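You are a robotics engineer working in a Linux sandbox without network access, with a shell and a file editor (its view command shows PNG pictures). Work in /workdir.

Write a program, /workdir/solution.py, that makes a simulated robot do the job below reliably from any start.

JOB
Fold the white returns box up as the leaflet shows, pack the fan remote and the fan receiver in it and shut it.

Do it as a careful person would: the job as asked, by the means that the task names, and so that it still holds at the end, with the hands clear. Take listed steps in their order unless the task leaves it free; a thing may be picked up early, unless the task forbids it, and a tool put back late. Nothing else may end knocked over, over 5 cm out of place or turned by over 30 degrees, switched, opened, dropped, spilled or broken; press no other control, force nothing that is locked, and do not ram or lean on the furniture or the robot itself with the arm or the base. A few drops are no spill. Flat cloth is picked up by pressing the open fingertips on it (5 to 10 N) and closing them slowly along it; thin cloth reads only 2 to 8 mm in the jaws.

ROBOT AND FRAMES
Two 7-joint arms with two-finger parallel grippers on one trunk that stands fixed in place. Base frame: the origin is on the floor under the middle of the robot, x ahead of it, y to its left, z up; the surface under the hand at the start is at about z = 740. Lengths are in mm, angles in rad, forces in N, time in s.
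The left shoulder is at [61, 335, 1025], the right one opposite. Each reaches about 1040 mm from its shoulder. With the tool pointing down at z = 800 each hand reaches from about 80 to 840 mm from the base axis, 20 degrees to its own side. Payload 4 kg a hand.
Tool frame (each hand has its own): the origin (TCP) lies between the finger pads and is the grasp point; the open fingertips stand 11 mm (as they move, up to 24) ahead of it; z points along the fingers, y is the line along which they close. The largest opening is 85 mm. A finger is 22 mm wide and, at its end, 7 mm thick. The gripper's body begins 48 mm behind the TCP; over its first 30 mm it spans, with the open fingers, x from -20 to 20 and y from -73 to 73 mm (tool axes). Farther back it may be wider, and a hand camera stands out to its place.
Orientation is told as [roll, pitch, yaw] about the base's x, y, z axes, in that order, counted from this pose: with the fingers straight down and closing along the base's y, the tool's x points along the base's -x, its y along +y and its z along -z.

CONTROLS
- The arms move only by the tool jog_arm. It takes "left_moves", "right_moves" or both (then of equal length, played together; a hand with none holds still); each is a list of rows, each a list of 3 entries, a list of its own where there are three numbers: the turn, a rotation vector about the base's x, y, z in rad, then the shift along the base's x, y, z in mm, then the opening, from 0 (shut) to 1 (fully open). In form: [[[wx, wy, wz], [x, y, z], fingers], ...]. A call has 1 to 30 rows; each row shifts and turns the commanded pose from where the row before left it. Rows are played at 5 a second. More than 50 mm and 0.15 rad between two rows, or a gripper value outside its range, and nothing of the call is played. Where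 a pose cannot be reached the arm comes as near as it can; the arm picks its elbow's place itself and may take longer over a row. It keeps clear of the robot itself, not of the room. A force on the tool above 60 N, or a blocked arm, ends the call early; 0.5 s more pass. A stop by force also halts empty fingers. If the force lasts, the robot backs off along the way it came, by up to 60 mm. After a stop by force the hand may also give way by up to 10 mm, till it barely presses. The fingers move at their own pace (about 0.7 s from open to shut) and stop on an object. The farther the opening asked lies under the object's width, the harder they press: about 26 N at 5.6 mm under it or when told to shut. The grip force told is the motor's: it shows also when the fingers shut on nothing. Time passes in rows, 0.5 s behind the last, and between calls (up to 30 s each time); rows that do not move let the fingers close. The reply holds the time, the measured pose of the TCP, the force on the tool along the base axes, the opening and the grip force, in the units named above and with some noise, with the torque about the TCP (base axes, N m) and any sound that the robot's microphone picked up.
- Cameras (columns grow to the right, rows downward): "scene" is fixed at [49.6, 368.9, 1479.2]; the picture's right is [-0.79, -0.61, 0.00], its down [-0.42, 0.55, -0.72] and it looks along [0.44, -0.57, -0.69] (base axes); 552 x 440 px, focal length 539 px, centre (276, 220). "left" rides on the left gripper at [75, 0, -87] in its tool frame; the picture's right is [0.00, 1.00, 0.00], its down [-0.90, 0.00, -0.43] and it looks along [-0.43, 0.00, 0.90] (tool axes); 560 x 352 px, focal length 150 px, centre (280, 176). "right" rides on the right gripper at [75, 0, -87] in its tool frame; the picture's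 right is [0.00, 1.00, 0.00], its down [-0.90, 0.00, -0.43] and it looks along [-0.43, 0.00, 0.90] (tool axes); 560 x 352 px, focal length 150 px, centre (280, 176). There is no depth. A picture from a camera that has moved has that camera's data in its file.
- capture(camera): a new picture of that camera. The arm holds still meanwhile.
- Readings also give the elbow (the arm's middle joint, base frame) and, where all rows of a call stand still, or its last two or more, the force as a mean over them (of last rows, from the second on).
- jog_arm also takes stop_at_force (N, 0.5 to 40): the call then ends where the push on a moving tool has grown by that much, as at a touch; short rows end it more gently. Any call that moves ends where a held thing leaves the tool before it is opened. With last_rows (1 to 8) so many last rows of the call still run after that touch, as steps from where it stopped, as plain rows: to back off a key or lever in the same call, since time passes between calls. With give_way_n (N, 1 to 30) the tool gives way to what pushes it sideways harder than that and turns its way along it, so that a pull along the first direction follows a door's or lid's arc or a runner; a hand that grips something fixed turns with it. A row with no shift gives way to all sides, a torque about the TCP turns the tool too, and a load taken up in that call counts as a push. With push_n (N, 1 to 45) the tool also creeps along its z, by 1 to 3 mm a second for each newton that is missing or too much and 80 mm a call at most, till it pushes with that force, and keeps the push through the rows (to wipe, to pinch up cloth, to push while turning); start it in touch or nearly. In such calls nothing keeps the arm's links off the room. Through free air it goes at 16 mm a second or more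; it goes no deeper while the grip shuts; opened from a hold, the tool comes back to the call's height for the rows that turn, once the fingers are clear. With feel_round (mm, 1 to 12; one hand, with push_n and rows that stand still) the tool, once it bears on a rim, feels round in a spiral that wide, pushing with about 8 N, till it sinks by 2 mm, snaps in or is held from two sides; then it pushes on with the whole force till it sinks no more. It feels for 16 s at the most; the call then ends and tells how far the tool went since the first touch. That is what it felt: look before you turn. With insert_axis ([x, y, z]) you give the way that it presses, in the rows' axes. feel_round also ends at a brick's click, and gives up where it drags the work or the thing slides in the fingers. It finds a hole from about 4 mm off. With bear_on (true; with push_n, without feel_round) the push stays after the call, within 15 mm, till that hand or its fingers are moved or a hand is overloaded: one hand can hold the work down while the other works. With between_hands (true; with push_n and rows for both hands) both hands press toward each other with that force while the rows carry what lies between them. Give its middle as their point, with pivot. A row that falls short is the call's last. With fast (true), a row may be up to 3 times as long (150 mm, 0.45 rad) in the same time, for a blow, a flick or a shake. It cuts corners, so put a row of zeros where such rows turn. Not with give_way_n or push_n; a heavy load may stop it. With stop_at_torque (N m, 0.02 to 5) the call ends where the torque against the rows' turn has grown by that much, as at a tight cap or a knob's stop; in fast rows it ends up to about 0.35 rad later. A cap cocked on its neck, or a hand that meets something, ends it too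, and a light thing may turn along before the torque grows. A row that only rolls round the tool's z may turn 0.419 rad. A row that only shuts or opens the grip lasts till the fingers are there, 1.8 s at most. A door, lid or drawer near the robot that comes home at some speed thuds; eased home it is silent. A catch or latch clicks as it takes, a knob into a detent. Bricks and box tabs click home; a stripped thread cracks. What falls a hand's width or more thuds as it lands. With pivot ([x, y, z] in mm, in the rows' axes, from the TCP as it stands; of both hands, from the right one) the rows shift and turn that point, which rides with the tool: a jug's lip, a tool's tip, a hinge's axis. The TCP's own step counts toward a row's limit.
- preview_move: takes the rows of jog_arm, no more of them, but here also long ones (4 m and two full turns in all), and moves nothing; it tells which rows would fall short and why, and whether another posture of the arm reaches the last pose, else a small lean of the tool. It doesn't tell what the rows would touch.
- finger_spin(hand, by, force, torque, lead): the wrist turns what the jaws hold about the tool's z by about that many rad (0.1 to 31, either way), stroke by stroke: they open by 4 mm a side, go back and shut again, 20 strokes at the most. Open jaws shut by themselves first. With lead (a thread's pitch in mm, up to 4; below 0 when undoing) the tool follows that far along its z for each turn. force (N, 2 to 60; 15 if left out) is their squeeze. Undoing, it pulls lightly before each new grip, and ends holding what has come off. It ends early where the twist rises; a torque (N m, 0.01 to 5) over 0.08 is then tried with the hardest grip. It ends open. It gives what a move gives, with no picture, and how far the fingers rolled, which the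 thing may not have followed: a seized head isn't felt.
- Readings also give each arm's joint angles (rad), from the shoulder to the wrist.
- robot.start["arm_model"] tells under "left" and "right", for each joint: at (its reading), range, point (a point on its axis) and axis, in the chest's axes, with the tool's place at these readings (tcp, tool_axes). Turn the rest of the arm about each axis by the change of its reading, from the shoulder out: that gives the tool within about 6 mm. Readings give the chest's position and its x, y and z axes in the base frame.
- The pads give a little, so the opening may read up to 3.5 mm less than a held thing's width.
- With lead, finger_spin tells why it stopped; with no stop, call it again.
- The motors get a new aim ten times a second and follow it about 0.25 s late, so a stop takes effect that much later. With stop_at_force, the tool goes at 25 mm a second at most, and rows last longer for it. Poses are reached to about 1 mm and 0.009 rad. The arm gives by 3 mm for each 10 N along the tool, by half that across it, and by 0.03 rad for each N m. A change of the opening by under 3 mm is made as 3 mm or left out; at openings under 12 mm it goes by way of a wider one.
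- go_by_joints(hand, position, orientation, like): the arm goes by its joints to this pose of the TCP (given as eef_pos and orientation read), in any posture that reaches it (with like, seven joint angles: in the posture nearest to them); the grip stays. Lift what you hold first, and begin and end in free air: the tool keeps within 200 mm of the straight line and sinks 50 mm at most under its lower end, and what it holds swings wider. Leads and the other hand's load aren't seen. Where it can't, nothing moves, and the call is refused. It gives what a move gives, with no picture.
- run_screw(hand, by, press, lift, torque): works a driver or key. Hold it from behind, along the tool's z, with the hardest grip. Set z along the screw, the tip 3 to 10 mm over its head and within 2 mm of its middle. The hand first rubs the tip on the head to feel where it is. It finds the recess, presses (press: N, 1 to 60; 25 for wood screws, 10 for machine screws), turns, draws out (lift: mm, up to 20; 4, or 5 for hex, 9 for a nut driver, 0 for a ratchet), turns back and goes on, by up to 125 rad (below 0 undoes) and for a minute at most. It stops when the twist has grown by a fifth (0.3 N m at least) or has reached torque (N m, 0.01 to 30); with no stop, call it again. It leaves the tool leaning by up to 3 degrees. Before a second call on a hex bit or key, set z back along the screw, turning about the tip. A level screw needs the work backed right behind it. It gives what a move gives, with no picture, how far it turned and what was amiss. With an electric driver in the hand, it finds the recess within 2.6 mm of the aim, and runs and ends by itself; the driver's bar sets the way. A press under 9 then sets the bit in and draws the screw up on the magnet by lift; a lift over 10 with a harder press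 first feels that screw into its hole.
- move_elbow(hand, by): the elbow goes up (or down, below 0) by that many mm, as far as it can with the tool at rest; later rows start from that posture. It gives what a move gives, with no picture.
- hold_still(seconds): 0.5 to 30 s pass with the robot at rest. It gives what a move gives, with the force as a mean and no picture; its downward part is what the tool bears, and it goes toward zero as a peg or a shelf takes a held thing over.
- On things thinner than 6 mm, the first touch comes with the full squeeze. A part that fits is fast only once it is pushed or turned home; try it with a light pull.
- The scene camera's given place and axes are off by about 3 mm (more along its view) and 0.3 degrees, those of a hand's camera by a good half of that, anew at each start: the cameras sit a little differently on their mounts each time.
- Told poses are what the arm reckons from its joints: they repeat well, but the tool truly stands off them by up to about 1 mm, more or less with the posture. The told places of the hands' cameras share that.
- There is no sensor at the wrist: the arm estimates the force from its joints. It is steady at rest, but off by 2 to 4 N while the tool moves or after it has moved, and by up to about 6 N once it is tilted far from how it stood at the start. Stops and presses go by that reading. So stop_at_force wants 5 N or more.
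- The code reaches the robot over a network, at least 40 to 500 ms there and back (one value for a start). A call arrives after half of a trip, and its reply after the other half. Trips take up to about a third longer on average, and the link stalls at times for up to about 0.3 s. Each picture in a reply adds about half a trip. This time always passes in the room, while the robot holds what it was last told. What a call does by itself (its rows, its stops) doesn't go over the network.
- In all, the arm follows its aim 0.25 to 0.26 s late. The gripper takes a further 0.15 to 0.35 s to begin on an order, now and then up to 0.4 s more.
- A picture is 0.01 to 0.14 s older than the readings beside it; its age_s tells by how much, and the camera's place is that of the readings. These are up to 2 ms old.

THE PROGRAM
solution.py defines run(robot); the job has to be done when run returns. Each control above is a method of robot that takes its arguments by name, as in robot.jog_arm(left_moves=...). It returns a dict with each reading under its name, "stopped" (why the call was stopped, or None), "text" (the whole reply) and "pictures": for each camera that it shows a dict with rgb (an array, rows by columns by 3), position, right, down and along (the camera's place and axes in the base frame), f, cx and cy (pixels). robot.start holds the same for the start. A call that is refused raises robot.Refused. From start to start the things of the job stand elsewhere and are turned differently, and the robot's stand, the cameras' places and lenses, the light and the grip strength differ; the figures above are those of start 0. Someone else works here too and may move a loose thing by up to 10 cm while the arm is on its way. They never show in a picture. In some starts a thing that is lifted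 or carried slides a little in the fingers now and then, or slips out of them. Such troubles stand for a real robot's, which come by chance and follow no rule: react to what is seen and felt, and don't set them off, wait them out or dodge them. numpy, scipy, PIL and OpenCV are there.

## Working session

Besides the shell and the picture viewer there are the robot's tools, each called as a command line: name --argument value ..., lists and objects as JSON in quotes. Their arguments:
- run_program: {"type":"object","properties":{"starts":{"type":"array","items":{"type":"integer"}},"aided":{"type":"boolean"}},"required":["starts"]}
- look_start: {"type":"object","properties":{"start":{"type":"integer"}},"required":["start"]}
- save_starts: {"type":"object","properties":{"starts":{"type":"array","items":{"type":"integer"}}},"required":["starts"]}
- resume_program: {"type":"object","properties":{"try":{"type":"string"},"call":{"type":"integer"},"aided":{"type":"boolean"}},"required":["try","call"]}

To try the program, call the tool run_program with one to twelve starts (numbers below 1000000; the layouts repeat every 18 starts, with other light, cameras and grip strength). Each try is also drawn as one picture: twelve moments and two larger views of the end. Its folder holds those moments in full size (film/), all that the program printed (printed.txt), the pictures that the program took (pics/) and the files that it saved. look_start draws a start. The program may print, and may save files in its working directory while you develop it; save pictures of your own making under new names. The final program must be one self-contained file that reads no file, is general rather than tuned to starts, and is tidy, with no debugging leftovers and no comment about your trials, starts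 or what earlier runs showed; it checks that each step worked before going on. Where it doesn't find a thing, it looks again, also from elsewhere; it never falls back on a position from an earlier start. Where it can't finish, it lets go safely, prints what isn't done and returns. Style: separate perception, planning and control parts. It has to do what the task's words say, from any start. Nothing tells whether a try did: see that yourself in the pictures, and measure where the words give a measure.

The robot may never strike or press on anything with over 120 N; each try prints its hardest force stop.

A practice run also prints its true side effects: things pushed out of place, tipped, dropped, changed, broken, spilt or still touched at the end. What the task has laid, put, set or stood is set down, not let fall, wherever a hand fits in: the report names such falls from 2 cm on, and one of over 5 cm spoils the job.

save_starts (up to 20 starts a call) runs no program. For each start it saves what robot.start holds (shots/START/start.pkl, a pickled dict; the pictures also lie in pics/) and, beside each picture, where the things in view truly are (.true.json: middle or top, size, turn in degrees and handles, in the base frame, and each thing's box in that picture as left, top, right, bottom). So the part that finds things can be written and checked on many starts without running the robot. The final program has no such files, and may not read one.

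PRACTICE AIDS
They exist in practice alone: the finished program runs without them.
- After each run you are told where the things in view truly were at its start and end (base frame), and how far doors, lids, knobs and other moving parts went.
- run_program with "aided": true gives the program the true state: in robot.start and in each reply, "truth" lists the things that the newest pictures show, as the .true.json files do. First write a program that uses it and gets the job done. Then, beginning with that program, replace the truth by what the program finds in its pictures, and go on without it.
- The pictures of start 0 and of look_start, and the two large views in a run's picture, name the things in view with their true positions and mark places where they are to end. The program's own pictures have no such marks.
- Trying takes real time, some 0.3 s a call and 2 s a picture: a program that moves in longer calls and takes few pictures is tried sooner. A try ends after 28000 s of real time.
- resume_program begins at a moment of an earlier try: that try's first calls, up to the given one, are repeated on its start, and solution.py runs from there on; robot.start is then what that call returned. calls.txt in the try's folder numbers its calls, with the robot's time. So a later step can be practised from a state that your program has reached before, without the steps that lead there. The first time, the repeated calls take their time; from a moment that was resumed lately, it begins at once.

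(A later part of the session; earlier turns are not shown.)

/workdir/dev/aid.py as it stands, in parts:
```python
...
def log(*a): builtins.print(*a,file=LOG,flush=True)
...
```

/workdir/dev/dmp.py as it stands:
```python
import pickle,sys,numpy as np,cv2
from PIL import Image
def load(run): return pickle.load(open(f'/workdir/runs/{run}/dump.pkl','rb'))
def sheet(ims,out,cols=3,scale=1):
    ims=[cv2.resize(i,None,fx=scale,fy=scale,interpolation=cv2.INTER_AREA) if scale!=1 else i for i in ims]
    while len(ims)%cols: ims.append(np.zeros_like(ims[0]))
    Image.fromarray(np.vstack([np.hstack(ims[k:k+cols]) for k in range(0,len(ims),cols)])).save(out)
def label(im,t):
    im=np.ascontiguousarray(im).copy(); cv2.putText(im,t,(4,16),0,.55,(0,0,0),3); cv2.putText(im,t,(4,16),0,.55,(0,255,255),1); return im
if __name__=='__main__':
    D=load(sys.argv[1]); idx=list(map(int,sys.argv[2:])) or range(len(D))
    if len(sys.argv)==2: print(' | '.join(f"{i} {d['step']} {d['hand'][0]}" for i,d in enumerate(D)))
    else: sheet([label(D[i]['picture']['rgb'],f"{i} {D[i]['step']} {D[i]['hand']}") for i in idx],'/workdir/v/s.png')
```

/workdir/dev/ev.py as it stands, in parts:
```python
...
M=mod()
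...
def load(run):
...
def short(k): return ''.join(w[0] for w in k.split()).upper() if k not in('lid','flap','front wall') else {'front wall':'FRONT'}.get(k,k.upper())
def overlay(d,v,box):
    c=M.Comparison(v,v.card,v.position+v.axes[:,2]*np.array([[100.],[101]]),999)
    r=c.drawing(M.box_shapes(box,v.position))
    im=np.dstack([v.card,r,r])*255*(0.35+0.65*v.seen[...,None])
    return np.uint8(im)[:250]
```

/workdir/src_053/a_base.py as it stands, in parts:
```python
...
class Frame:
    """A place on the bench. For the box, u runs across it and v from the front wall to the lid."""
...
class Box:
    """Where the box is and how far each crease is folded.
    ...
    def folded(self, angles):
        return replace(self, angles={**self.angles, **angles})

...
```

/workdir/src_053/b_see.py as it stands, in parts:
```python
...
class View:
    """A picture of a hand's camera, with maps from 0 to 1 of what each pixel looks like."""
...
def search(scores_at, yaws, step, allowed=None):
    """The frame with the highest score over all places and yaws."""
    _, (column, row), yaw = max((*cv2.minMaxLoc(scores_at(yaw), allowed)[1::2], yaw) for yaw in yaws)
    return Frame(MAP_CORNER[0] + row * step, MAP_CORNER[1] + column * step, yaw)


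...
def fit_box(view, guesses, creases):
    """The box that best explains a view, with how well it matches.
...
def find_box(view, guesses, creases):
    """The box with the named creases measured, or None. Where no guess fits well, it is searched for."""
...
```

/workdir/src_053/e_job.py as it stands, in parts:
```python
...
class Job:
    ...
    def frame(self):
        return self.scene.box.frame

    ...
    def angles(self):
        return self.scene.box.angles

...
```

run_program --starts '[128]' --aided true

```text
start 128: the program ran to its end; ended at 498 s after 227 calls; force stops 0; side effects: none; picture: runs/055_start128/film.png
truly, at the start (base frame, mm): white returns box middle [410.0, -247.0, 741.0], turned 179.0 degrees; fan remote middle [614.0, 37.0, 748.0], turned 13.0 degrees; white returns box inside top [410.0, -249.0, 743.0], turned 179.0 degrees; fan receiver middle [355.0, 59.0, 749.0], turned 24.0 degrees; white returns box left lid wing middle [510.0, -453.0, 741.0], turned to 0.0 degrees (shut 90.0, open 0.0); box leaflet middle [730.0, -401.0, 873.0], turned -96.0 degrees; white returns box left back ear middle [522.0, -351.0, 741.0], turned to 0.0 degrees (shut 90.0, open 0.0); white returns box lid middle [408.0, -449.0, 741.0], turned to 0.0 degrees (shut 90.0, open 0.0); white returns box back wall middle [409.0, -351.0, 741.0], turned to -0.0 degrees (shut 90.0, open 0.0); white returns box lid flap middle [407.0, -542.0, 741.0], turned to 0.0 degrees (shut 90.0, open 0.0); white returns box left side middle [523.0, -248.0, 741.0], turned to -0.0 degrees (shut 90.0, open 0.0); white returns box right lid wing middle [305.0, -451.0, 741.0], turned to 0.0 degrees (shut 90.0, open 0.0); white returns box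 right back ear middle [296.0, -349.0, 741.0], turned to 0.0 degrees (shut 90.0, open 0.0); white returns box left front ear middle [524.0, -146.0, 741.0], turned to -0.0 degrees (shut 90.0, open 0.0); white returns box inner wall middle [411.0, -85.0, 741.0], turned to -0.0 degrees (shut 90.0, open 0.0); white returns box wall top middle [411.0, -114.0, 741.0], turned to -0.0 degrees (shut 90.0, open 0.0)
truly, at the end (base frame, mm): white returns box wall top middle [460.0, 92.0, 795.0], turned to 87.0 degrees (shut 90.0, open 0.0); white returns box front wall middle [460.0, 95.0, 768.0], turned to 89.5 degrees (shut 90.0, open 0.0); white returns box lid flap middle [460.0, 84.0, 773.0], turned to 87.6 degrees (shut 90.0, open 0.0); white returns box inner wall middle [460.0, 88.0, 769.0], turned to 92.2 degrees (shut 90.0, open 0.0); white returns box back wall middle [463.0, -59.0, 768.0], turned to 87.6 degrees (shut 90.0, open 0.0); white returns box left front ear middle [517.0, 93.0, 768.0], turned to 89.6 degrees (shut 90.0, open 0.0); white returns box lid middle [462.0, 11.0, 795.0], turned to 92.0 degrees (shut 90.0, open 0.0); white returns box right lid wing middle [380.0, 13.0, 775.0], turned to 90.0 degrees (shut 90.0, open 0.0); white returns box right side middle [375.0, 17.0, 768.0], turned to 89.2 degrees (shut 90.0, open 0.0); white returns box left lid wing middle [544.0, 16.0, 775.0], turned to 89.3 degrees (shut 90.0, open 0.0); white returns box left side middle [548.0, 20.0, 768.0], turned to 89.2 degrees (shut 90.0, open 0.0); box leaflet middle [730.0, -401.0, 873.0], turned -96.0 degrees
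truly, parts that move: white returns box left lid wing turns from 90 (shut) to 0 (open) degrees: 0 at the start, 0 to 164.8 on the way, 89.3 at the end; white returns box left back ear turns from 90 (shut) to 0 (open) degrees: 0 at the start, -10.8 to 172 on the way, 89.4 at the end; white returns box lid turns from 90 (shut) to 0 (open) degrees: 0 at the start, 0 to 92 on the way, 92 at the end; white returns box back wall turns from 90 (shut) to 0 (open) degrees: -0 at the start, -0 to 90.5 on the way, 87.6 at the end; white returns box lid flap turns from 90 (shut) to 0 (open) degrees: 0 at the start, 0 to 106.7 on the way, 87.6 at the end; white returns box left side turns from 90 (shut) to 0 (open) degrees: -0 at the start, -0 to 139.9 on the way, 89.2 at the end; white returns box right lid wing turns from 90 (shut) to 0 (open) degrees: 0 at the start, 0 to 166.2 on the way, 90 at the end; white returns box right back ear turns from 90 (shut) to 0 (open) degrees: 0 at the start, -12.9 to 172 on the way, 89.4 at the end
The box is folded, packed and shut.
real 2657 angles B=0 FRONT=90 WT=87 IW=92 BW=88 LID=92 FLAP=88 FS=89 FW=89 FBE=89 FFE=90 NS=89 NW=90 NBE=89 NFE=90
```

```bash
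cd /workdir && cp final_053.py solution.py; uptime; grep -n "STEP\|box " runs/055_start128/log.txt | sed -n 28,60p; grep -n -A28 "STEP inner_wall" runs/055_start128/log.txt | cut -c1-200
```

```text
 02:04:35 up 16:29,  0 users,  load average: 0.02, 0.01, 0.00
133:   [22] box 463.1 19.1 180.6 m0.63 FRONT=49 IW=50 | err 0.4 3.9 -0.0 FRONT+5 IW-5 (2.6s)
135:STEP inner_wall  try0 #108 t238
159:   [23] box 464.3 19.4 181.0 m0.53 FRONT=92 WT=70 IW=90 FS=90 NS=91 | err 0.8 2.5 0.0 WT-17 (4.5s)
161:STEP back_wall  try0 #133 t288
164:   [24] box 460.3 13.4 180.9 m0.82  | err -0.8 -1.7 0.0  (0.4s)
168:   [25] box 460.4 13.1 181.0 m0.80  | err -0.7 -1.5 0.1  (0.3s)
176:   [26] box 461.4 11.0 181.2 m0.78 BW=23 FLAP=19 | err -0.8 -3.0 0.1 FLAP+4 (1.7s)
178:STEP wing far try0 #148 t325
181:   [27] box 461.0 11.5 181.3 m0.78  | err -0.7 -2.9 0.1 FLAP+4 (0.3s)
185:   [28] box 459.9 11.1 181.5 m0.73  | err -2.1 -2.3 0.3 FLAP+4 (0.5s)
193:   [29] box 461.8 10.3 180.6 m0.69 FW=88 | err -2.3 -2.1 0.3 FLAP+4 (1.8s)
195:STEP wing near try0 #164 t358
203:   [30] box 461.8 9.9 181.9 m0.72 NW=93 | err -2.7 -2.3 0.4 FLAP+4 (2.2s)
205:STEP flap  try0 #173 t382
211:   [31] box 462.0 11.1 181.9 m0.67 FLAP=51 | err -2.5 -1.2 0.4  (1.9s)
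213:STEP pack fan receiver try0 #179 t394
217:   [32] box 462.9 16.2 181.2 m0.80 BW=25 | err -0.1 1.5 -0.0  (1.1s)
230:   [35] box 463.2 16.2 181.2 m0.81  | err 0.1 1.4 -0.0  (0.3s)
234:STEP pack fan remote try0 #198 t429
247:   [39] box 463.2 16.1 181.2 m0.80  | err 0.1 1.3 -0.0  (0.3s)
251:STEP shut  try0 #213 t457
263:   [41] box 459.7 11.1 181.3 m0.51 BW=97 LID=91 FLAP=131 | err -2.0 -7.4 0.1 BW+10 FLAP+43 (5.3s)
135:STEP inner_wall  try0 #108 t238
136-   #109 t243 go r:e(3 2 15) F(-2 -2 27) 
137-   #110 t246 roll_inner_wall r:e(4 1 15) F(-1 -2 27) FRONT=90 WT=5 IW=78
138-   #111 t247 roll_inner_wall r:e(4 1 15) F(-1 -1 26) FRONT=87 WT=8 IW=100
139-   #112 t249 roll_inner_wall r:e(4 1 15) F(-1 -1 26) FRONT=90 WT=10 IW=118
140-   #113 t250 roll_inner_wall l:e(0 -4 7) F(-2 -3 11) r:e(4 1 15) F(-1 -1 26) WT=21 FS=85 NS=85
141-   #114 t252 roll_inner_wall l:e(1 -5 5) F(0 -6 8) r:e(4 1 15) F(-1 -1 26) WT=33 IW=119 FS=86 NS=86
142-   #115 t253 roll_inner_wall l:e(1 -3 2) F(1 -6 2) r:e(4 2 15) F(-1 -1 26) WT=44 IW=124 FS=87 NS=87
143-   STOP stopped in row 1 (left hand): the held thing left the tool; the commanded pose is now the 
144-   STOP stopped in row 1 (left hand): the held thing left the tool; the commanded pose is now the 
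145-   #118 t258 move l:e(1 -3 0) F(2 -5 0) r:e(4 2 15) F(-1 -2 30) WT=59 IW=120 NFE=90
146-   #118 t258 move l:e(1 -3 0) F(2 -5 0) r:e(4 2 15) F(-1 -2 30) 
147-   #118 t258 roll_inner_wall l:e(1 -3 0) F(2 -5 0) r:e(4 2 15) F(-1 -2 30) 
148-   #120 t266 lock_front_wall l:e(0 -3 16) F(-7 1 32) r:e(4 2 15) F(-0 -1 29) WT=72 IW=101 FS=88 NS=88
149-   #121 t267 press l:e(0 -3 23) F(-10 2 50) r:e(4 2 15) F(0 -0 29) WT=73 IW=100
150-   #123 t271 press l:e(0 -2 11) F(-4 -0 22) r:e(4 2 15) F(-0 -1 29) 
151-   #124 t272 press l:e(0 -2 9) F(-4 -1 18) r:e(4 2 15) F(-0 -1 29) 
152-   #125 t274 set_opening l:e(1 -2 9) F(-1 -2 20) r:e(4 2 15) F(-1 -1 30) WT=70 IW=110
153-   #126 t275 press l:e(1 -2 19) F(-8 1 38) r:e(4 2 15) F(1 0 28) WT=72 IW=109
154-   #127 t276 press l:e(1 -2 23) F(-10 2 42) r:e(4 2 15) F(0 -1 29) WT=73 IW=107
155-   #128 t276 press l:e(1 -2 24) F(-10 1 51) r:e(4 2 15) F(1 0 28) WT=75 IW=106
156-   #129 t279 open_under_load l:e(1 -4 25) F(-9 2 56) r:e(4 2 15) F(1 0 29) WT=88 IW=92 heard: click, click
157-   #131 t286 lock_front_wall r:e(4 2 15) F(-1 -1 30) WT=87
158-   #132 t288 go r:e(4 2 15) F(-1 -0 30) 
159-   [23] box 464.3 19.4 181.0 m0.53 FRONT=92 WT=70 IW=90 FS=90 NS=91 | err 0.8 2.5 0.0 WT-17 (4.5s)
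160-  -> True
161-STEP back_wall  try0 #133 t288
162-   #134 t294 lift 
163-   #135 t296 go 
```

```bash
cd /workdir && sed -n 1,330p src/d_ctrl.py
```

```text
# ======================================================================================
# Control: the arms
# ======================================================================================

ROWS_PER_SECOND, ROWS_PER_CALL, ROW_TURN = 5, 30, 0.145
NEWTONS_PER_MM = 2.3
LAST_JOINT_SENSE = {"left": -1, "right": 1}


class Arms:
    """Plays paths of poses and keeps track of what each hand was last told."""

    def __init__(self, robot):
        self.robot = robot
        self.reading = robot.start
        self.clicks = 0
        self.aim = {hand: self.measured(hand) for hand in HANDS}

    def measured(self, hand):
        return pose_in(self.reading, hand)

    def force(self, hand):
        return vec(*self.reading[f"{hand}_ft_force"])

    def take_up(self, hand):
        """Counts the next rows from where the hand really is, which takes out the arm's own error."""
        self.aim[hand] = self.measured(hand).opened(self.aim[hand].opening)

    def note(self, reply):
        self.reading = reply
        self.clicks += sum(line.count("click") for line in reply["text"].splitlines() if line.startswith("heard"))

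    def wait(self, seconds):
        self.note(self.robot.hold_still(seconds=seconds))

    def rows(self, paths):
        """For each hand, the rows along its path and the pose after each. The hands keep in step."""
        played = {hand: [] for hand in paths}
        starts = {hand: self.aim[hand] for hand in paths}
        for index in range(max(map(len, paths.values()))):
            ends = {hand: path[min(index, len(path) - 1)] for hand, path in paths.items()}
            turns = {hand: Rotation.from_matrix(ends[hand].axes @ starts[hand].axes.T).as_rotvec() for hand in paths}
            shifts = {hand: ends[hand].position - starts[hand].position for hand in paths}
            count = int(np.ceil(max(max(np.linalg.norm(shifts[hand]) * ROWS_PER_SECOND / ends[hand].speed,
                                        np.linalg.norm(turns[hand]) / ROW_TURN, 1) for hand in paths) - 1e-6))
            for hand, end in ends.items():
                row = [(turns[hand] / count).tolist(), (shifts[hand] / count).tolist(), end.opening / FULL_OPENING]
                for part in np.arange(1, count + 1) / count:
                    axes = Rotation.from_rotvec(turns[hand] * part).as_matrix() @ starts[hand].axes
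                    played[hand].append((row, Pose(starts[hand].position + shifts[hand] * part, axes, end.opening)))
            starts = ends
        return played

    def move(self, paths, carrying=False, **options):
        """Plays a list of poses for each hand named in paths; fails if the hands don't get there.

        Card that slips off a finger ends a call like a lost load and slackens both arms. Unless
        something is carried, both hands then go back to their aims and the path goes on.
        """
        played = self.rows(paths)
        for first in range(0, max(map(len, played.values())), ROWS_PER_CALL):
            part = {hand: rows[first:first + ROWS_PER_CALL] for hand, rows in played.items()}
            moves = {f"{hand}_moves": [row for row, _ in rows] for hand, rows in part.items()}
            try:
                self.note(self.robot.jog_arm(**moves, **options))
            except self.robot.Refused as refusal:
                raise StepFailed(f"the robot refused a move ({refusal})") from refusal
            self.aim.update({hand: rows[-1][1] for hand, rows in part.items()})
            stopped = self.reading["stopped"]
            if stopped:
                rest = {hand: [self.aim[hand]] for hand in HANDS}
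                for hand in HANDS:
                    self.take_up(hand)
                slip = re.search(r"row (\d+).*held thing left", stopped)
                if carrying or not slip:
                    raise StepFailed(stopped)
                for hand, rows in played.items():
                    rest[hand] = [pose for _, pose in rows[first + int(slip[1]) - 1:]]
                return self.move(rest, **options)
        for hand in paths:
            aim, real = self.aim[hand], self.measured(hand)
            off_turn = Rotation.from_matrix(aim.axes @ real.axes.T).magnitude()
            if np.linalg.norm(aim.position - real.position) > 35 or off_turn > 0.12:
                raise StepFailed(f"the {hand} hand did not get to its place")

    def way(self, hand, pose, height):
        """A path to a pose that crosses over with the fingertips no lower than height above the bench."""
        def raised(low):
            return low.moved(UP * max(0, BENCH + height - low.tip[2]))

        start, end = raised(self.aim[hand]), raised(pose)
        middle = replace(end, position=(start.position + end.position) / 2,
                         axes=Rotation.from_matrix([start.axes, end.axes]).mean().as_matrix())
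        if start.axes[:, 0] @ end.axes[:, 0] < -0.2:
            middle = replace(middle, axes=ROOM.pose((0, 0, 0), UP, (1, 0, 0)).axes)
        return [start, middle, end, pose]

    def go(self, poses, height=85, carrying=False):
        """Brings hands through free air to poses in free air."""
        self.move({hand: self.way(hand, pose, height) for hand, pose in poses.items()}, carrying)
        for hand in poses:
            self.take_up(hand)

    def turn_cameras_ahead(self, poses):
        """Goes to upright poses with the cameras ahead, round the way that unwinds the last joint."""
        paths = {}
        for hand, pose in poses.items():
            start = self.aim[hand]
            swing = wrap(-np.degrees(np.arctan2(start.axes[1, 0], start.axes[0, 0])))
            wound = np.degrees(self.reading[f"{hand}_joint angles"][6])
            swing = min(swing - 360, swing, swing + 360, key=lambda s: abs(wound + LAST_JOINT_SENSE[hand] * s))
            middle = replace(pose, position=(start.position + pose.position) / 2, axes=turn(UP, swing / 2) @ start.axes)
            paths[hand] = [middle, pose]
        self.move(paths)

    def press(self, hand, force):
        """Goes on down, or eases off, till a hand that bears on something presses with this force."""
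        for _ in range(3):
            missing = force - self.force(hand)[2]
            if abs(missing) < 3:
                break
            self.move({hand: [self.aim[hand].moved(-UP * np.clip(0.9 * missing / NEWTONS_PER_MM, -14, 10), 30)]})

    def lower(self, hand, pose):
        """Goes gently down to a pose; returns by how much a touch kept the hand above it."""
        self.take_up(hand)
        with suppress(StepFailed):
            self.move({hand: [pose.moved(0, 25)]}, carrying=True, stop_at_force=10)
        return (self.measured(hand).position - pose.position)[2]

    def set_opening(self, hand, opening):
        self.move({hand: [self.aim[hand].opened(opening)] * 4})

    def lift(self, hands, height=130):
        """Takes hands straight up off the work, gently at first."""
        def path(aim):
            return [aim.moved(UP * 35, 70), aim.moved(UP * max(35, BENCH + height - aim.tip[2]))]

        self.move({hand: path(self.aim[hand]) for hand in hands})
        for hand in hands:
            self.take_up(hand)


# ======================================================================================
# Control: what the hands do with the card and the items
# ======================================================================================

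def fingertip(frame, hand, place, lean, speed=TRAVEL_SPEED):
    """Shut jaws at a place, leaning to their own side to leave room for the other hand."""
    return frame.pose(place, leaning(OWN_SIDE[hand], lean), AHEAD, speed=speed)


class Section:
    """Poses of open jaws in the upright plane across a crease; the outer finger's pad does the work.

    s runs outward from the crease and z upward from the bench.
    """

    def __init__(self, frame, crease, outward, camera, opening):
        self.frame, self.camera, self.opening = frame, camera, opening
        self.crease, self.outward = vec(*crease, 0), vec(*outward, 0)

    def at(self, s, z, speed=TRAVEL_SPEED, lean=4.5, opening=None):
        opening = self.opening if opening is None else opening
        side = np.sign(np.cross(-UP, self.camera) @ self.outward)
        return self.frame.pose(self.crease + s * self.outward + z * UP, leaning(self.outward, lean), self.camera,
                               opening, (0, side * opening / 2), speed)

    def arc(self, radius, angle, speed, lean=4.5):
        """The fingertip on the outer face of a panel that stands at this angle."""
        s = radius * cos(angle) + HALF_CARD * sin(angle)
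        z = radius * sin(angle) + HALF_CARD * (1 - cos(angle)) + np.interp(angle, (150, 170), (0, 1.5))
        return self.at(s, z, speed, lean)

    def moved(self, shift):
        return Section(self.frame.moved(shift), self.crease[:2], self.outward[:2], self.camera, self.opening)


def slide_card(arms, tracks):
    """Slides the card under fingertips that follow their tracks."""
    arms.go({hand: track[0].moved(UP * 30) for hand, track in tracks.items()}, height=150)
    arms.move({hand: [track[0].moved(0, 50)] + [pose.moved(0, 100) for pose in track]
               for hand, track in tracks.items()})
    arms.lift(list(tracks), 150)


def pin_card(arms, hand, frame, v, lean):
    """Holds the card down on the bench with a fingertip."""
    arms.go({hand: fingertip(frame, hand, (0, v, 18), lean)}, height=100)
    arms.move({hand: [fingertip(frame, hand, (0, v, -13), lean, 50)]})
    if arms.force(hand)[2] < 15:
        raise StepFailed("the finger found nothing to hold down")


def pry_up(arms, hand, section, length):
    """Starts a flat panel's fold, so that a finger fits under it; the finger ends just outside its edge.

    The pad presses on the edge and carries it up by friction, while the other hand, which pins the
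    card, leans against the push. Returns the section, moved by as much as the card has given way.
    """
    holder = OTHER[hand]
    pinned, before = arms.aim[holder], arms.measured(holder).position
    braced = pinned.moved(section.frame.axes @ section.outward * 4.5)
    radius = length - 12.5
    arms.go({hand: section.at(length + 8, 10)}, height=80)
    arms.move({hand: [section.at(length + 7, -1, 40), section.at(radius, -1, 30)]
               + [section.at(radius * cos(a), radius * sin(a), 16) for a in (10, 22, 35, 48)],
               holder: [pinned, braced]})
    arms.move({hand: [section.at(length + 7, 23, 60)], holder: [pinned]})
    return section.moved(1.15 * (arms.measured(holder).position - before))


def reach_under(arms, hand, section, length, flat):
    """Brings the finger down just outside a panel, which is pried up first if it lies flat."""
    if flat:
        section = pry_up(arms, hand, section, length)
    else:
        arms.go({hand: section.at(length + 8, 10)}, height=80)
    arms.move({hand: [section.at(length + 6, 2, 70)]})
    return section


def fold_over(arms, hand, section, radius, angle, dwell, lean=lambda angle: 4.5):
    """Folds a panel over to an angle and holds it there, since it springs about half way back."""
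    arms.move({hand: [section.at(radius, 2 + 7.5 * sin(lean(0) - 4.5), 40, lean(0))]
               + [section.arc(radius, a, 35, lean(a)) for a in (15, 30, 45)]
               + [section.arc(radius, a, 60, lean(a)) for a in np.linspace(62, angle, 6)]})
    if dwell:
        arms.wait(dwell)
    arms.move({hand: [section.arc(radius, a, 90, lean(a)) for a in np.linspace(angle, 90, 4)[1:]]
               + [section.at(30, radius, 90, lean(90)), section.at(30, 85, lean=lean(90))]})


def fold_side(arms, frame, su, dwell, flat):
    section = Section(frame, (su * HALF_WIDTH, 30), (su, 0), OWN_SIDE["right"], FULL_OPENING)
    fold_over(arms, "right", reach_under(arms, "right", section, WALL, flat), WALL - 11, 150, dwell)


def fold_wing(arms, frame, su, dwell, flat):
    section = Section(frame, (su * LID_HALF_WIDTH, 226), (su, 0), OWN_SIDE["right"], FULL_OPENING)
    fold_over(arms, "right", reach_under(arms, "right", section, TUCK, flat), TUCK - 11, 174, dwell)


def fold_flap(arms, frame, angle):
    """Folds the flap, which already stands off the bench."""
    section = Section(frame, (0, FLAP_CREASE), (0, 1), AHEAD, 40)
    arms.go({"right": section.at(TUCK + 10, 12, lean=20)})
    arms.move({"right": [section.at(TUCK + 8, 4, 60, 20)]})
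    fold_over(arms, "right", section, TUCK - 11, angle, 0, lambda a: np.interp(a, (0, 60, 130), (20, 10, 25)))


def fold_ear(arms, hand, frame, su, sv, dwell):
    """Sweeps an ear right round against its side, from where it springs back to a right angle.

    The finger pushes low down, where it turns the ear and not the side.
    """
    def at(angle, z=13, speed=110):
        along = vec(-su * sin(angle), sv * cos(angle), 0)
        push = vec(-su * cos(angle), -sv * sin(angle), 0)
        standoff = HALF_CARD + 11 * abs(push[0]) + 10 * abs(push[1])
        back = vec(su * np.interp(angle, (0, 120), (0.1, 0)), sv * np.interp(angle, (-30, 90), (0.1, 0.32)), 1)
        return frame.pose(vec(su * 89, sv * EAR_CREASE, z) + 44 * along - standoff * push, back, AHEAD, speed=speed)

    arms.go({hand: at(-32, speed=TRAVEL_SPEED)})
    arms.move({hand: [at(a) for a in np.linspace(0, 178, 9)] + [at(178)]})
    if dwell:
        arms.wait(dwell)
    arms.move({hand: [at(a) for a in np.linspace(178, 60, 6)[1:]] + [at(60, 85, TRAVEL_SPEED)]})


def straighten_side(arms, frame, su, past, dwell):
    """Pushes a side that leans outward back to past mm beyond upright."""
    def at(u, z, speed):
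        return frame.pose((su * u, -45, z), leaning(OWN_SIDE["left"], 15), AHEAD, 0, (FINGER_HALF_WIDTH * su, 0), speed)

    arms.go({"left": at(122, 36, TRAVEL_SPEED)})
    arms.move({"left": [at(HALF_WIDTH + HALF_CARD - past, 36, 70)]})
    if dwell:
        arms.wait(dwell)
    arms.move({"left": [at(110, 36, 100), at(110, 85, TRAVEL_SPEED)]})


def raise_front_wall(arms, frame, flat):
    """Gets under the inner wall, raises the front wall by it and starts the roll over the ears."""
    edge = Section(frame, (0, FRONT_TOP - WALL_TOP / 2), (0, -1), AHEAD, 50)
    edge = reach_under(arms, "left", edge, INNER_WALL + WALL_TOP / 2, flat)
    wall = Section(edge.frame, (0, -HALF_DEPTH), (0, -1), AHEAD, 50)

    def over_top(angle, speed):
        return wall.at(-3.5 - 35 * sin(angle), 56 + 35 * cos(angle), speed, 25)

    arms.move({"left": [edge.at(43 * cos(a), 43 * sin(a), 30) for a in (3, 12, 22, 35, 48, 60)]})
    arms.move({"left": [wall.at(87 * cos(a), 87 * sin(a), 60, lean)
                        for a, lean in ((38, 12), (52, 20), (68, 25), (85, 25))]})
    arms.move({"left": [over_top(a, 60) for a in (20, 45, 70, 95, 120)]})
    arms.move({"left": [over_top(a, 90) for a in (90, 60, 30)]
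               + [wall.at(54, 105, 120, 25), wall.at(100, 105, lean=25)]})


def roll_inner_wall(arms, frame):
    """One finger stands the front wall up while the other rolls the inner wall down and squeezes it."""
    wall = Section(frame, (0, -HALF_DEPTH), (0, -1), AHEAD, 60)
    arms.go({"left": wall.at(118, 34, lean=35)}, height=80)
    arms.move({"left": [wall.at(64, 34, 80, 35), wall.at(HALF_CARD, 32, 60, 35)]})
    for z, lean, opening in ((28, 24, 52), (23, 12, 43), (18, 0, 34), (16, 0, 24), (14, 0, 16), (14, 0, 8)):
        arms.move({"left": [wall.at(HALF_CARD, z, 60, lean, opening)]})
    arms.wait(4)


def lock_front_wall(arms, frame):
    """With the jaws astride the rolled wall, presses its tabs into their slots till both have clicked.

    The hand leans so that its palm bears on the wall's top. Shutting the jaws brings the tabs
    over the slots; opening them under the load lets the tabs go in.
    """
    def astride(z, opening, speed=30):
        return frame.pose((-30, -EAR_CREASE, z), leaning(-AHEAD, 42), AHEAD, opening, speed=speed)

    def open_under_load():
        aim = arms.aim["left"].opened(16)
        arms.move({"left": [aim.moved(-UP * 0.3 * step) for step in range(1, 6)]})

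    arms.move({"left": [frame.pose((0, -EAR_CREASE, z), UP, AHEAD, 20) for z in (16, 18, 20)]
               + [astride(18, 20, TRAVEL_SPEED), astride(-6, 20)]})
    for _ in range(3):
        arms.press("left", 50)
        arms.wait(2)
        arms.press("left", 18)
        arms.set_opening("left", 0)
        arms.press("left", 47)
```

```bash
cd /workdir && cat runs/054_start128/pics/162_left.json | head -50; cat > dev/r128.py <<'E'
from ev import *
import json
from PIL import Image
D=load('055_start128')
def pic(run,name):
    j=json.load(open(f'/workdir/runs/{run}/pics/{name}.json')); j['rgb']=np.array(Image.open(f'/workdir/runs/{run}/pics/{name}.png').convert('RGB')); return j
def B(t): return M.Box(M.Frame(*t[0]),t[1],t[2])
d=D[23]
print(d['picture']['position'],d['picture'].keys())
p=pic('054_start128','162_left'); print({k:v for k,v in p.items() if k!='rgb'})
E
cd dev && python3 r128.py
```

```text
{"position": [502.4, 140.9, 1006.9], "right": [0.0067, -0.9911, 0.1333], "down": [-0.9031, 0.0512, 0.4263], "along": [-0.4293, -0.1233, -0.8947], "f": 150.0, "cx": 280.0, "cy": 176.0, "age_s": 0.02}[ 500.8  143.9 1008. ] dict_keys(['position', 'right', 'down', 'along', 'f', 'cx', 'cy', 'age_s', 'rgb'])
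{'position': [502.4, 140.9, 1006.9], 'right': [0.0067, -0.9911, 0.1333], 'down': [-0.9031, 0.0512, 0.4263], 'along': [-0.4293, -0.1233, -0.8947], 'f': 150.0, 'cx': 280.0, 'cy': 176.0, 'age_s': 0.02}
```

```bash
cd /workdir/dev && cat > r128.py <<'E'
from ev import *
import json
from PIL import Image
from dataclasses import replace
D=load('055_start128')
def pic(run,name):
    j=json.load(open(f'/workdir/runs/{run}/pics/{name}.json')); j['rgb']=np.array(Image.open(f'/workdir/runs/{run}/pics/{name}.png').convert('RGB')); return j
def B(t): return M.Box(M.Frame(*t[0]),t[1],t[2])
ims=[]
def show(b,m,cr): print(f'{b.frame.x:.1f} {b.frame.y:.1f} {b.frame.yaw:.1f} m{m:.2f}',{short(k):round(b.angles[k]) for k in cr})
box=None
for i,n in ((22,'137_left'),(23,'162_left'),(23,'185_left'),(23,'210_left')):
    d=D[i]; p=pic('054_start128',n)
    v=M.View(p,d['reading'],d['calib'])
    box=box or B(d['box'])
    G=[box.folded(o) for o in (*d['outcomes'],{})]
    b,m=M.fit_box(v,G,d['creases']); show(b,m,d['creases'])
    b2=M.find_box(v,G,d['creases']); b2 and show(b2,0,d['creases'])
    box=b2
    ims+= [p['rgb'][:250,150:500],overlay(d,v,b)[:,150:500]]
    bl,m=M.fit_box(v,[G[0]],[]); show(bl,m,d['creases'])
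    ims.append(overlay(d,v,bl)[:,150:500])
sheet(ims,'/workdir/v/s.png',3,1.5)
E
python3 r128.py
```

```text
463.7 16.9 180.3 m0.62 {'FRONT': 50, 'IW': 47}
463.7 16.9 180.3 m0.00 {'FRONT': 50, 'IW': 47}
463.7 14.7 180.4 m0.54 {'FRONT': 45, 'IW': 54}
463.3 11.3 180.4 m0.43 {'FRONT': 87, 'WT': 93, 'IW': 94, 'FS': 88, 'NS': 92}
465.0 -24.6 179.6 m0.00 {'FRONT': 45, 'WT': 30, 'IW': 86, 'FS': 90, 'NS': 91}
463.9 17.2 180.4 m0.45 {'FRONT': 90, 'WT': 86, 'IW': 94, 'FS': 89, 'NS': 89}
466.1 -2.3 180.1 m0.83 {'FRONT': 86, 'WT': 13, 'IW': 117, 'FS': 88, 'NS': 92}
466.1 -2.3 180.1 m0.00 {'FRONT': 86, 'WT': 13, 'IW': 117, 'FS': 88, 'NS': 92}
467.2 -1.7 179.9 m0.77 {'FRONT': 90, 'WT': 86, 'IW': 94, 'FS': 89, 'NS': 89}
466.4 -4.6 179.6 m0.72 {'FRONT': 82, 'WT': 2, 'IW': 125, 'FS': 88, 'NS': 93}
466.4 -4.6 179.6 m0.00 {'FRONT': 82, 'WT': 2, 'IW': 125, 'FS': 88, 'NS': 93}
467.4 -3.6 179.3 m0.62 {'FRONT': 90, 'WT': 86, 'IW': 94, 'FS': 89, 'NS': 89}
```

View /workdir/v/s.png

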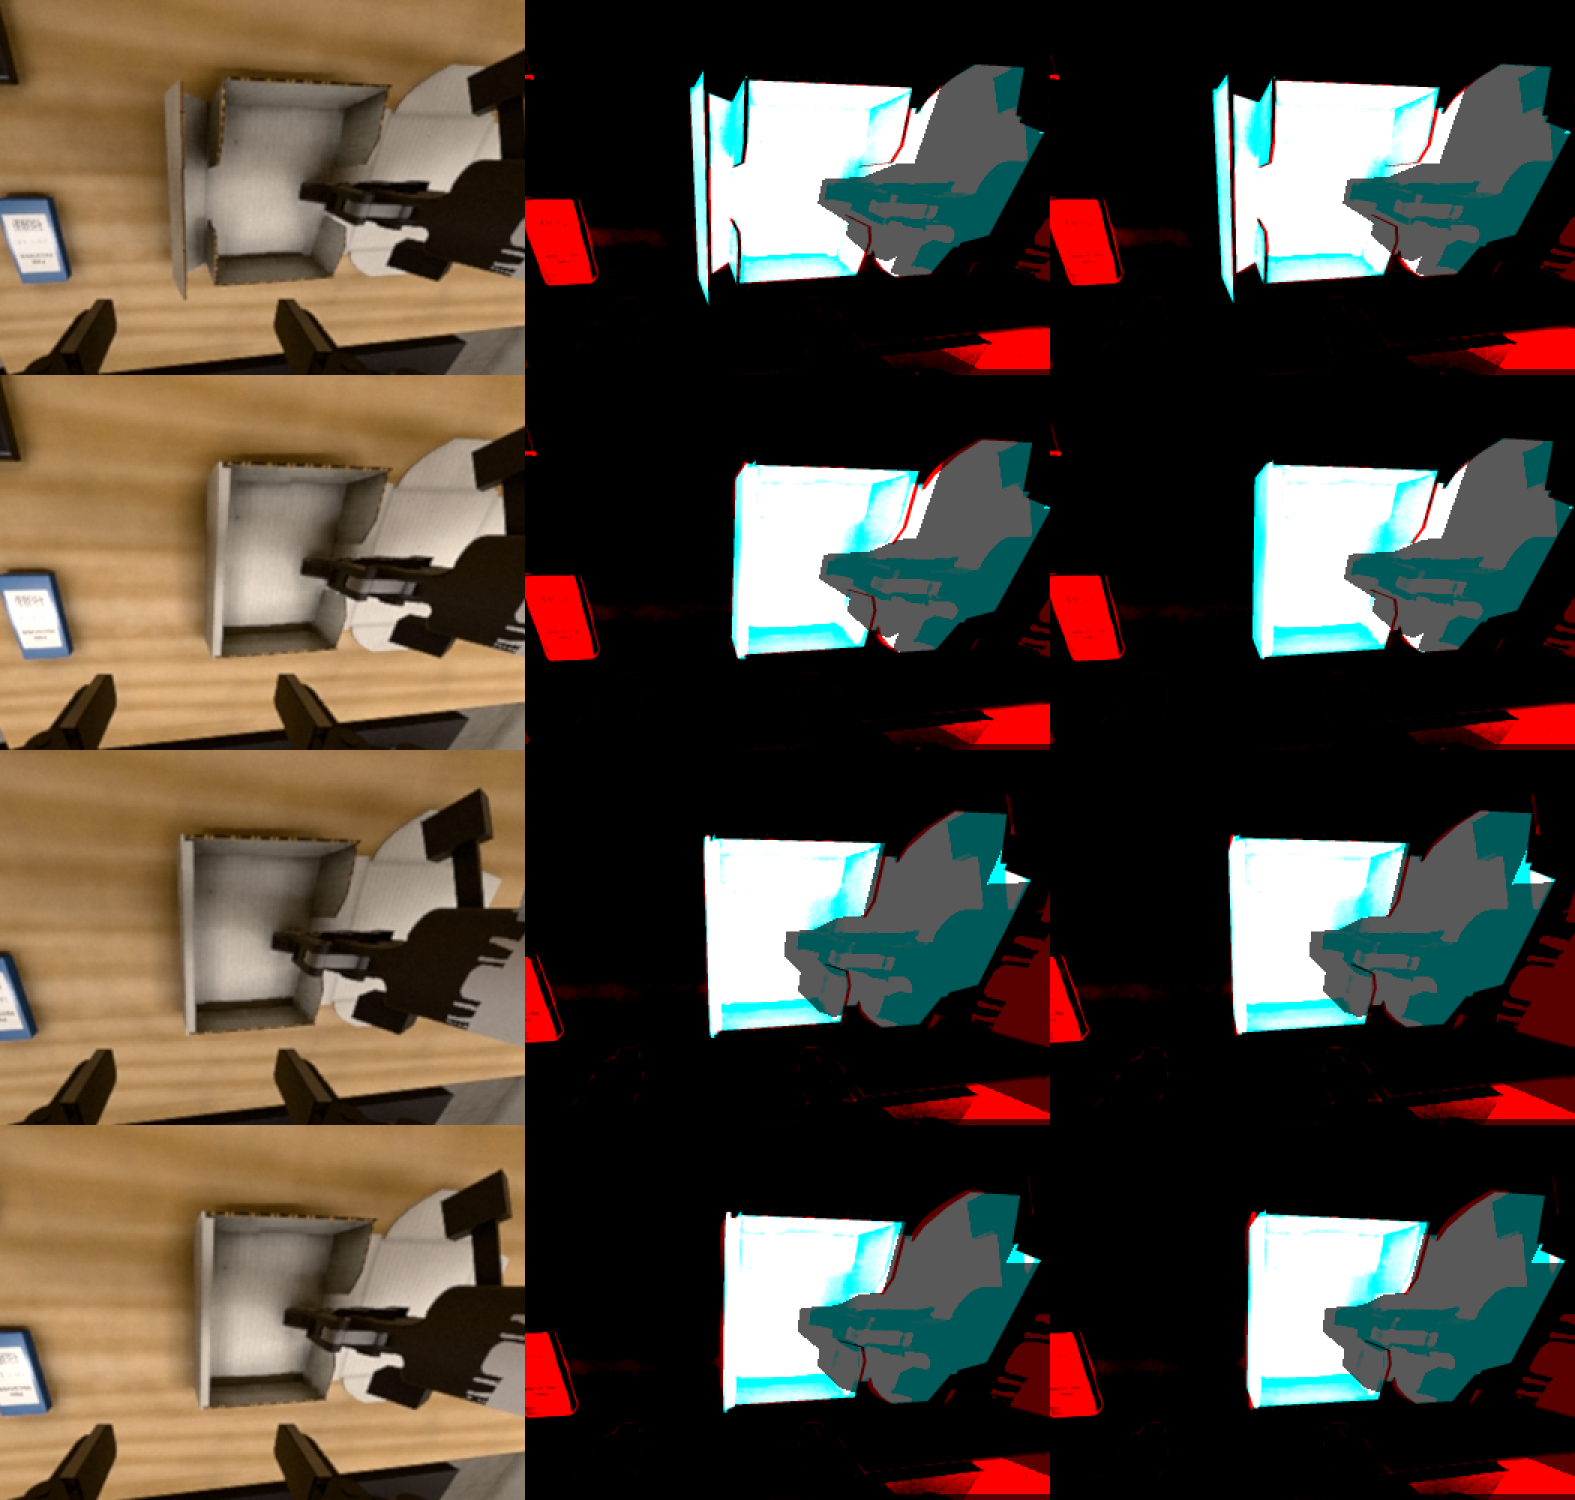

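```bash
cd /workdir && ls runs/*/dump.pkl | wc -l; ls runs/*/dump.pkl | cut -d/ -f2 | tr '\n' ' '; nproc; free -g | head -2; ls dev
```

```text
46
039_start17 039_start4 039_start8 039_start9 041_start14 041_start17 041_start3 041_start5 041_start6 041_start8 042_start0 042_start1 042_start10 042_start11 042_start12 042_start7 043_start18 043_start19 043_start20 043_start22 043_start27 043_start28 043_start30 043_start31 043_start33 043_start34 044_start31 045_start19 046_start19 047_start19 048_start19 049_start19 051_start108 053_start110 053_start111 053_start112 053_start113 053_start114 053_start115 053_start116 053_start117 053_start118 053_start119 053_start125 053_start126 055_start128 2
               total        used        free      shared  buff/cache   available
Mem:               3           0           3           0           0           3
aid.py
dmp.py
e1.py
e10.py
e11.py
e12.py
e13.py
e14.py
e15.py
e16.py
e17.py
e18.py
e19.py
e2.py
e20.py
e21.py
e3.py
e4.py
e5.py
e6.py
e7.py
e8.py
e9.py
ev.py
kin.py
lib0.py
mock.py
r128.py
sk.py
v1.py
v10.py
v11.py
v12.py
v13.py
v14.py
v15.py
v16.py
v17.py
v18.py
v19.py
v2.py
v20.py
v21.py
v22.py
v23.py
v24.py
v3.py
v4.py
v5.py
v6.py
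v7.py
v8.py
v9.py
x1.py
x2.py
x3.py
x4.py
x5.py
```

```bash
cd /workdir && sed -n 330,520p src/d_ctrl.py
```

```text
        arms.press("left", 47)
        open_under_load()
        if arms.clicks >= TABS:
            break
    arms.wait(2)
    arms.move({"left": [astride(20, 16), *[astride(20, 30)] * 3, astride(95, 30, 100)]})


def raise_back_wall(arms, frame):
    """Gets a finger under the flap, stands the back wall up by the lid, and lays the lid back."""
    edge = Section(frame, (0, FLAP_CREASE), (0, 1), AHEAD, 60)
    wall = Section(frame, (0, HALF_DEPTH), (0, 1), AHEAD, 60)
    way_up = [(200, 9, 40), (193, 20, 40), (187, 36, 35), (183, 52, 30), (180, 68, 20), (180, 82, 15), (180, 98, 15)]
    way_down = [(180, 82, 15), (182, 68, 20), (186, 52, 25), (192, 36, 35), (200, 22, 45), (205, 10, 55),
                (290, 15, 55), (320, 25, 35)]

    def swing(stations, speed):
        return [wall.at(r * cos(a), HALF_CARD + r * sin(a), speed, lean) for r, a, lean in stations]

    pry_up(arms, "right", edge, TUCK)
    arms.move({"right": [edge.at(52, 7, 120, 40), edge.at(8, 7, 60, 40)]})
    arms.move({"right": swing(way_up[:2], 80) + swing(way_up[2:], 120)})
    arms.move({"right": swing(way_down, 120)})


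class Closing:
    """Shuts the lid: the right hand brings it over, the left hand tucks the flap in.

    The right jaws are open: one finger bears on the lid while the other backs the box.
    """

    def __init__(self, arms, frame):
        self.arms, self.frame = arms, frame

    def right(self, v, z, lean, opening=FULL_OPENING, speed=120):
        return self.frame.pose((0, v, z), leaning(OWN_SIDE["right"], lean), AHEAD, opening, (0, -opening / 2), speed)

    def left(self, v, z, speed=120):
        side = OWN_SIDE["left"]
        return self.frame.pose((0, v, z), leaning(side, 18), side, 0, (-FINGER_HALF_WIDTH, 0), speed)

    def behind_wall(self, radius, angle, opening=FULL_OPENING):
        return self.right(HALF_DEPTH + radius * cos(angle) + 7 * sin(angle),
                          HALF_CARD + radius * sin(angle) - 7 * cos(angle), 47, opening)

    @staticmethod
    def lid_point(distance, rise, standoff=0.0):
        """v and z of a point on the lid when that stands rise degrees above level."""
        return vec(HALF_DEPTH - distance * cos(rise) + standoff * sin(rise),
                   HALF_CARD + WALL + distance * sin(rise) + standoff * cos(rise))

    def on_lid(self, rise, speed=80):
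        distance = np.interp(rise, (0, 13, 27, 42), (81.5, 79.5, 77, 74.5))
        lean = min(50, rise + 7.5)
        standoff = HALF_CARD + 7.5 * max(0, sin(rise - lean))
        return self.right(*self.lid_point(distance, rise, standoff), lean, speed=speed)

    def on_flap(self, rise, angle, distance=32, speed=50):
        slope = angle - rise
        offset = vec(-distance * cos(slope) - HALF_CARD * sin(slope), -distance * sin(slope) + HALF_CARD * cos(slope))
        return self.left(*(self.lid_point(LID_DEPTH, rise) + offset), speed)

    def bring_over(self):
        self.arms.go({"left": self.left(-95, 30), "right": self.right(315, 32, 45, 30)}, height=130)
        self.arms.move({"left": [self.left(-79, 30, 60)],
                        "right": [self.right(258, 32, 45, 30), self.behind_wall(180, 17, 30),
                                  self.behind_wall(175, 28, 30), self.behind_wall(165, 42), self.behind_wall(150, 58)]})
        self.arms.move({"right": [self.behind_wall(138, 75), *map(self.on_lid, (90, 70, 55))]})
        self.arms.move({"left": [self.left(-130, 35), self.left(-130, 140)],
                        "right": [self.on_lid(50), self.on_lid(42)]})

    def tuck_flap(self):
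        rise = 27
        self.arms.move({"right": [self.on_lid(35), self.on_lid(rise)]})
        self.arms.move({"left": [self.on_flap(rise, 15, 36, 120)]
                        + [self.on_flap(rise, a) for a in (45, 65, 80, 95, 114)]})
        self.arms.move({"left": [self.on_flap(20, 112), self.left(-62, 64, 40)],
                        "right": [self.on_lid(20, 40), self.on_lid(13, 40)]})
        self.arms.move({"left": [self.left(-105, 68), self.left(-130, 140)]})

    def press_shut(self, dwell):
        self.arms.move({"right": [self.on_lid(6, 40), self.on_lid(-0.5, 40)]})
        self.arms.wait(dwell)

    def let_go(self):
        aim = self.arms.aim["right"]
        self.arms.move({"right": [aim.moved(self.frame.axes @ shift, speed) for shift, speed in
                                  (((0, 8, 15), 30), ((0, 60, 60), 60), ((0, 130, 130), TRAVEL_SPEED))]})


def lay_flat(arms, item, frame):
    """Tips an item that stands on its side in the box toward the middle, by dragging its top."""
    u, v, _ = frame.local(item.place.point((0, 0, 0)))
    inward = -np.sign(v)
    top = fingertip(frame, "left", (u, v + 7 * inward, item.height), 0)
    arms.go({"left": top.moved(UP * 20)})
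    arms.lower("left", top)
    arms.move({"left": [top.moved(frame.axes @ (0, 30 * inward, -6), 30)]})
    arms.lift(["left"])


def is_held(arms, item):
    return abs(arms.measured("left").opening - item.width) < 4


def pick_up(arms, transfer):
    """Goes down from the hover and takes the item."""
    wide = transfer.grip.opened(transfer.hover.opening)
    arms.move({"left": [wide.moved(UP * (transfer.hover.position - wide.position))]})
    if arms.lower("left", wide) > 4:
        raise StepFailed(f"the fingers do not get down beside the {transfer.item.name}")
    arms.set_opening("left", transfer.grip.opening)
    if not is_held(arms, transfer.item):
        raise StepFailed(f"the {transfer.item.name} is not in the jaws")


def carry(arms, transfer):
    """Carries the held item over and sets it down. If that fails, it goes back to where it lay."""
    item = transfer.item
    try:
        arms.move({"left": [transfer.way[0].moved(0, 70), *transfer.way[1:]]}, carrying=True)
        if arms.lower("left", transfer.release) > 8 or not is_held(arms, item):
            raise StepFailed(f"the {item.name} did not get down to its place")
    except StepFailed:
        arms.wait(1)
        if is_held(arms, item):
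            arms.go({"left": transfer.grip.moved(UP * 30)}, HIGH_CARRY + 10, carrying=True)
            arms.lower("left", transfer.grip)
        raise
    arms.set_opening("left", item.width + 6)
    arms.lift(["left"], 90)
```

```bash
cd /workdir && python3 - <<'E'
import glob,re,collections,numpy as np
S=collections.defaultdict(list)
for f in sorted(glob.glob('runs/0[45]*/log.txt')):
    r=f.split('/')[1]
    if r<'043': continue
    step=None
    L=open(f).read().split('\n')
    for i,l in enumerate(L):
        if l.startswith('STEP'): step=' '.join(l.split()[1:-3]); k=0
        m=re.search(r'\[(\d+)\] box .* m([\d.]+)',l)
        if m:
            hascr='=' in l.split('|')[0]
            S[(step.split()[0],hascr)].append((float(m[2]),r))
for k,v in S.items():
    v.sort(); print(k,len(v),'med %.2f'%v[len(v)//2][0],[(a,b[4:]) for a,b in v[:5]])
E
```

```text
Traceback (most recent call last):
  File "<stdin>", line 13, in <module>
AttributeError: 'NoneType' object has no attribute 'split'
```

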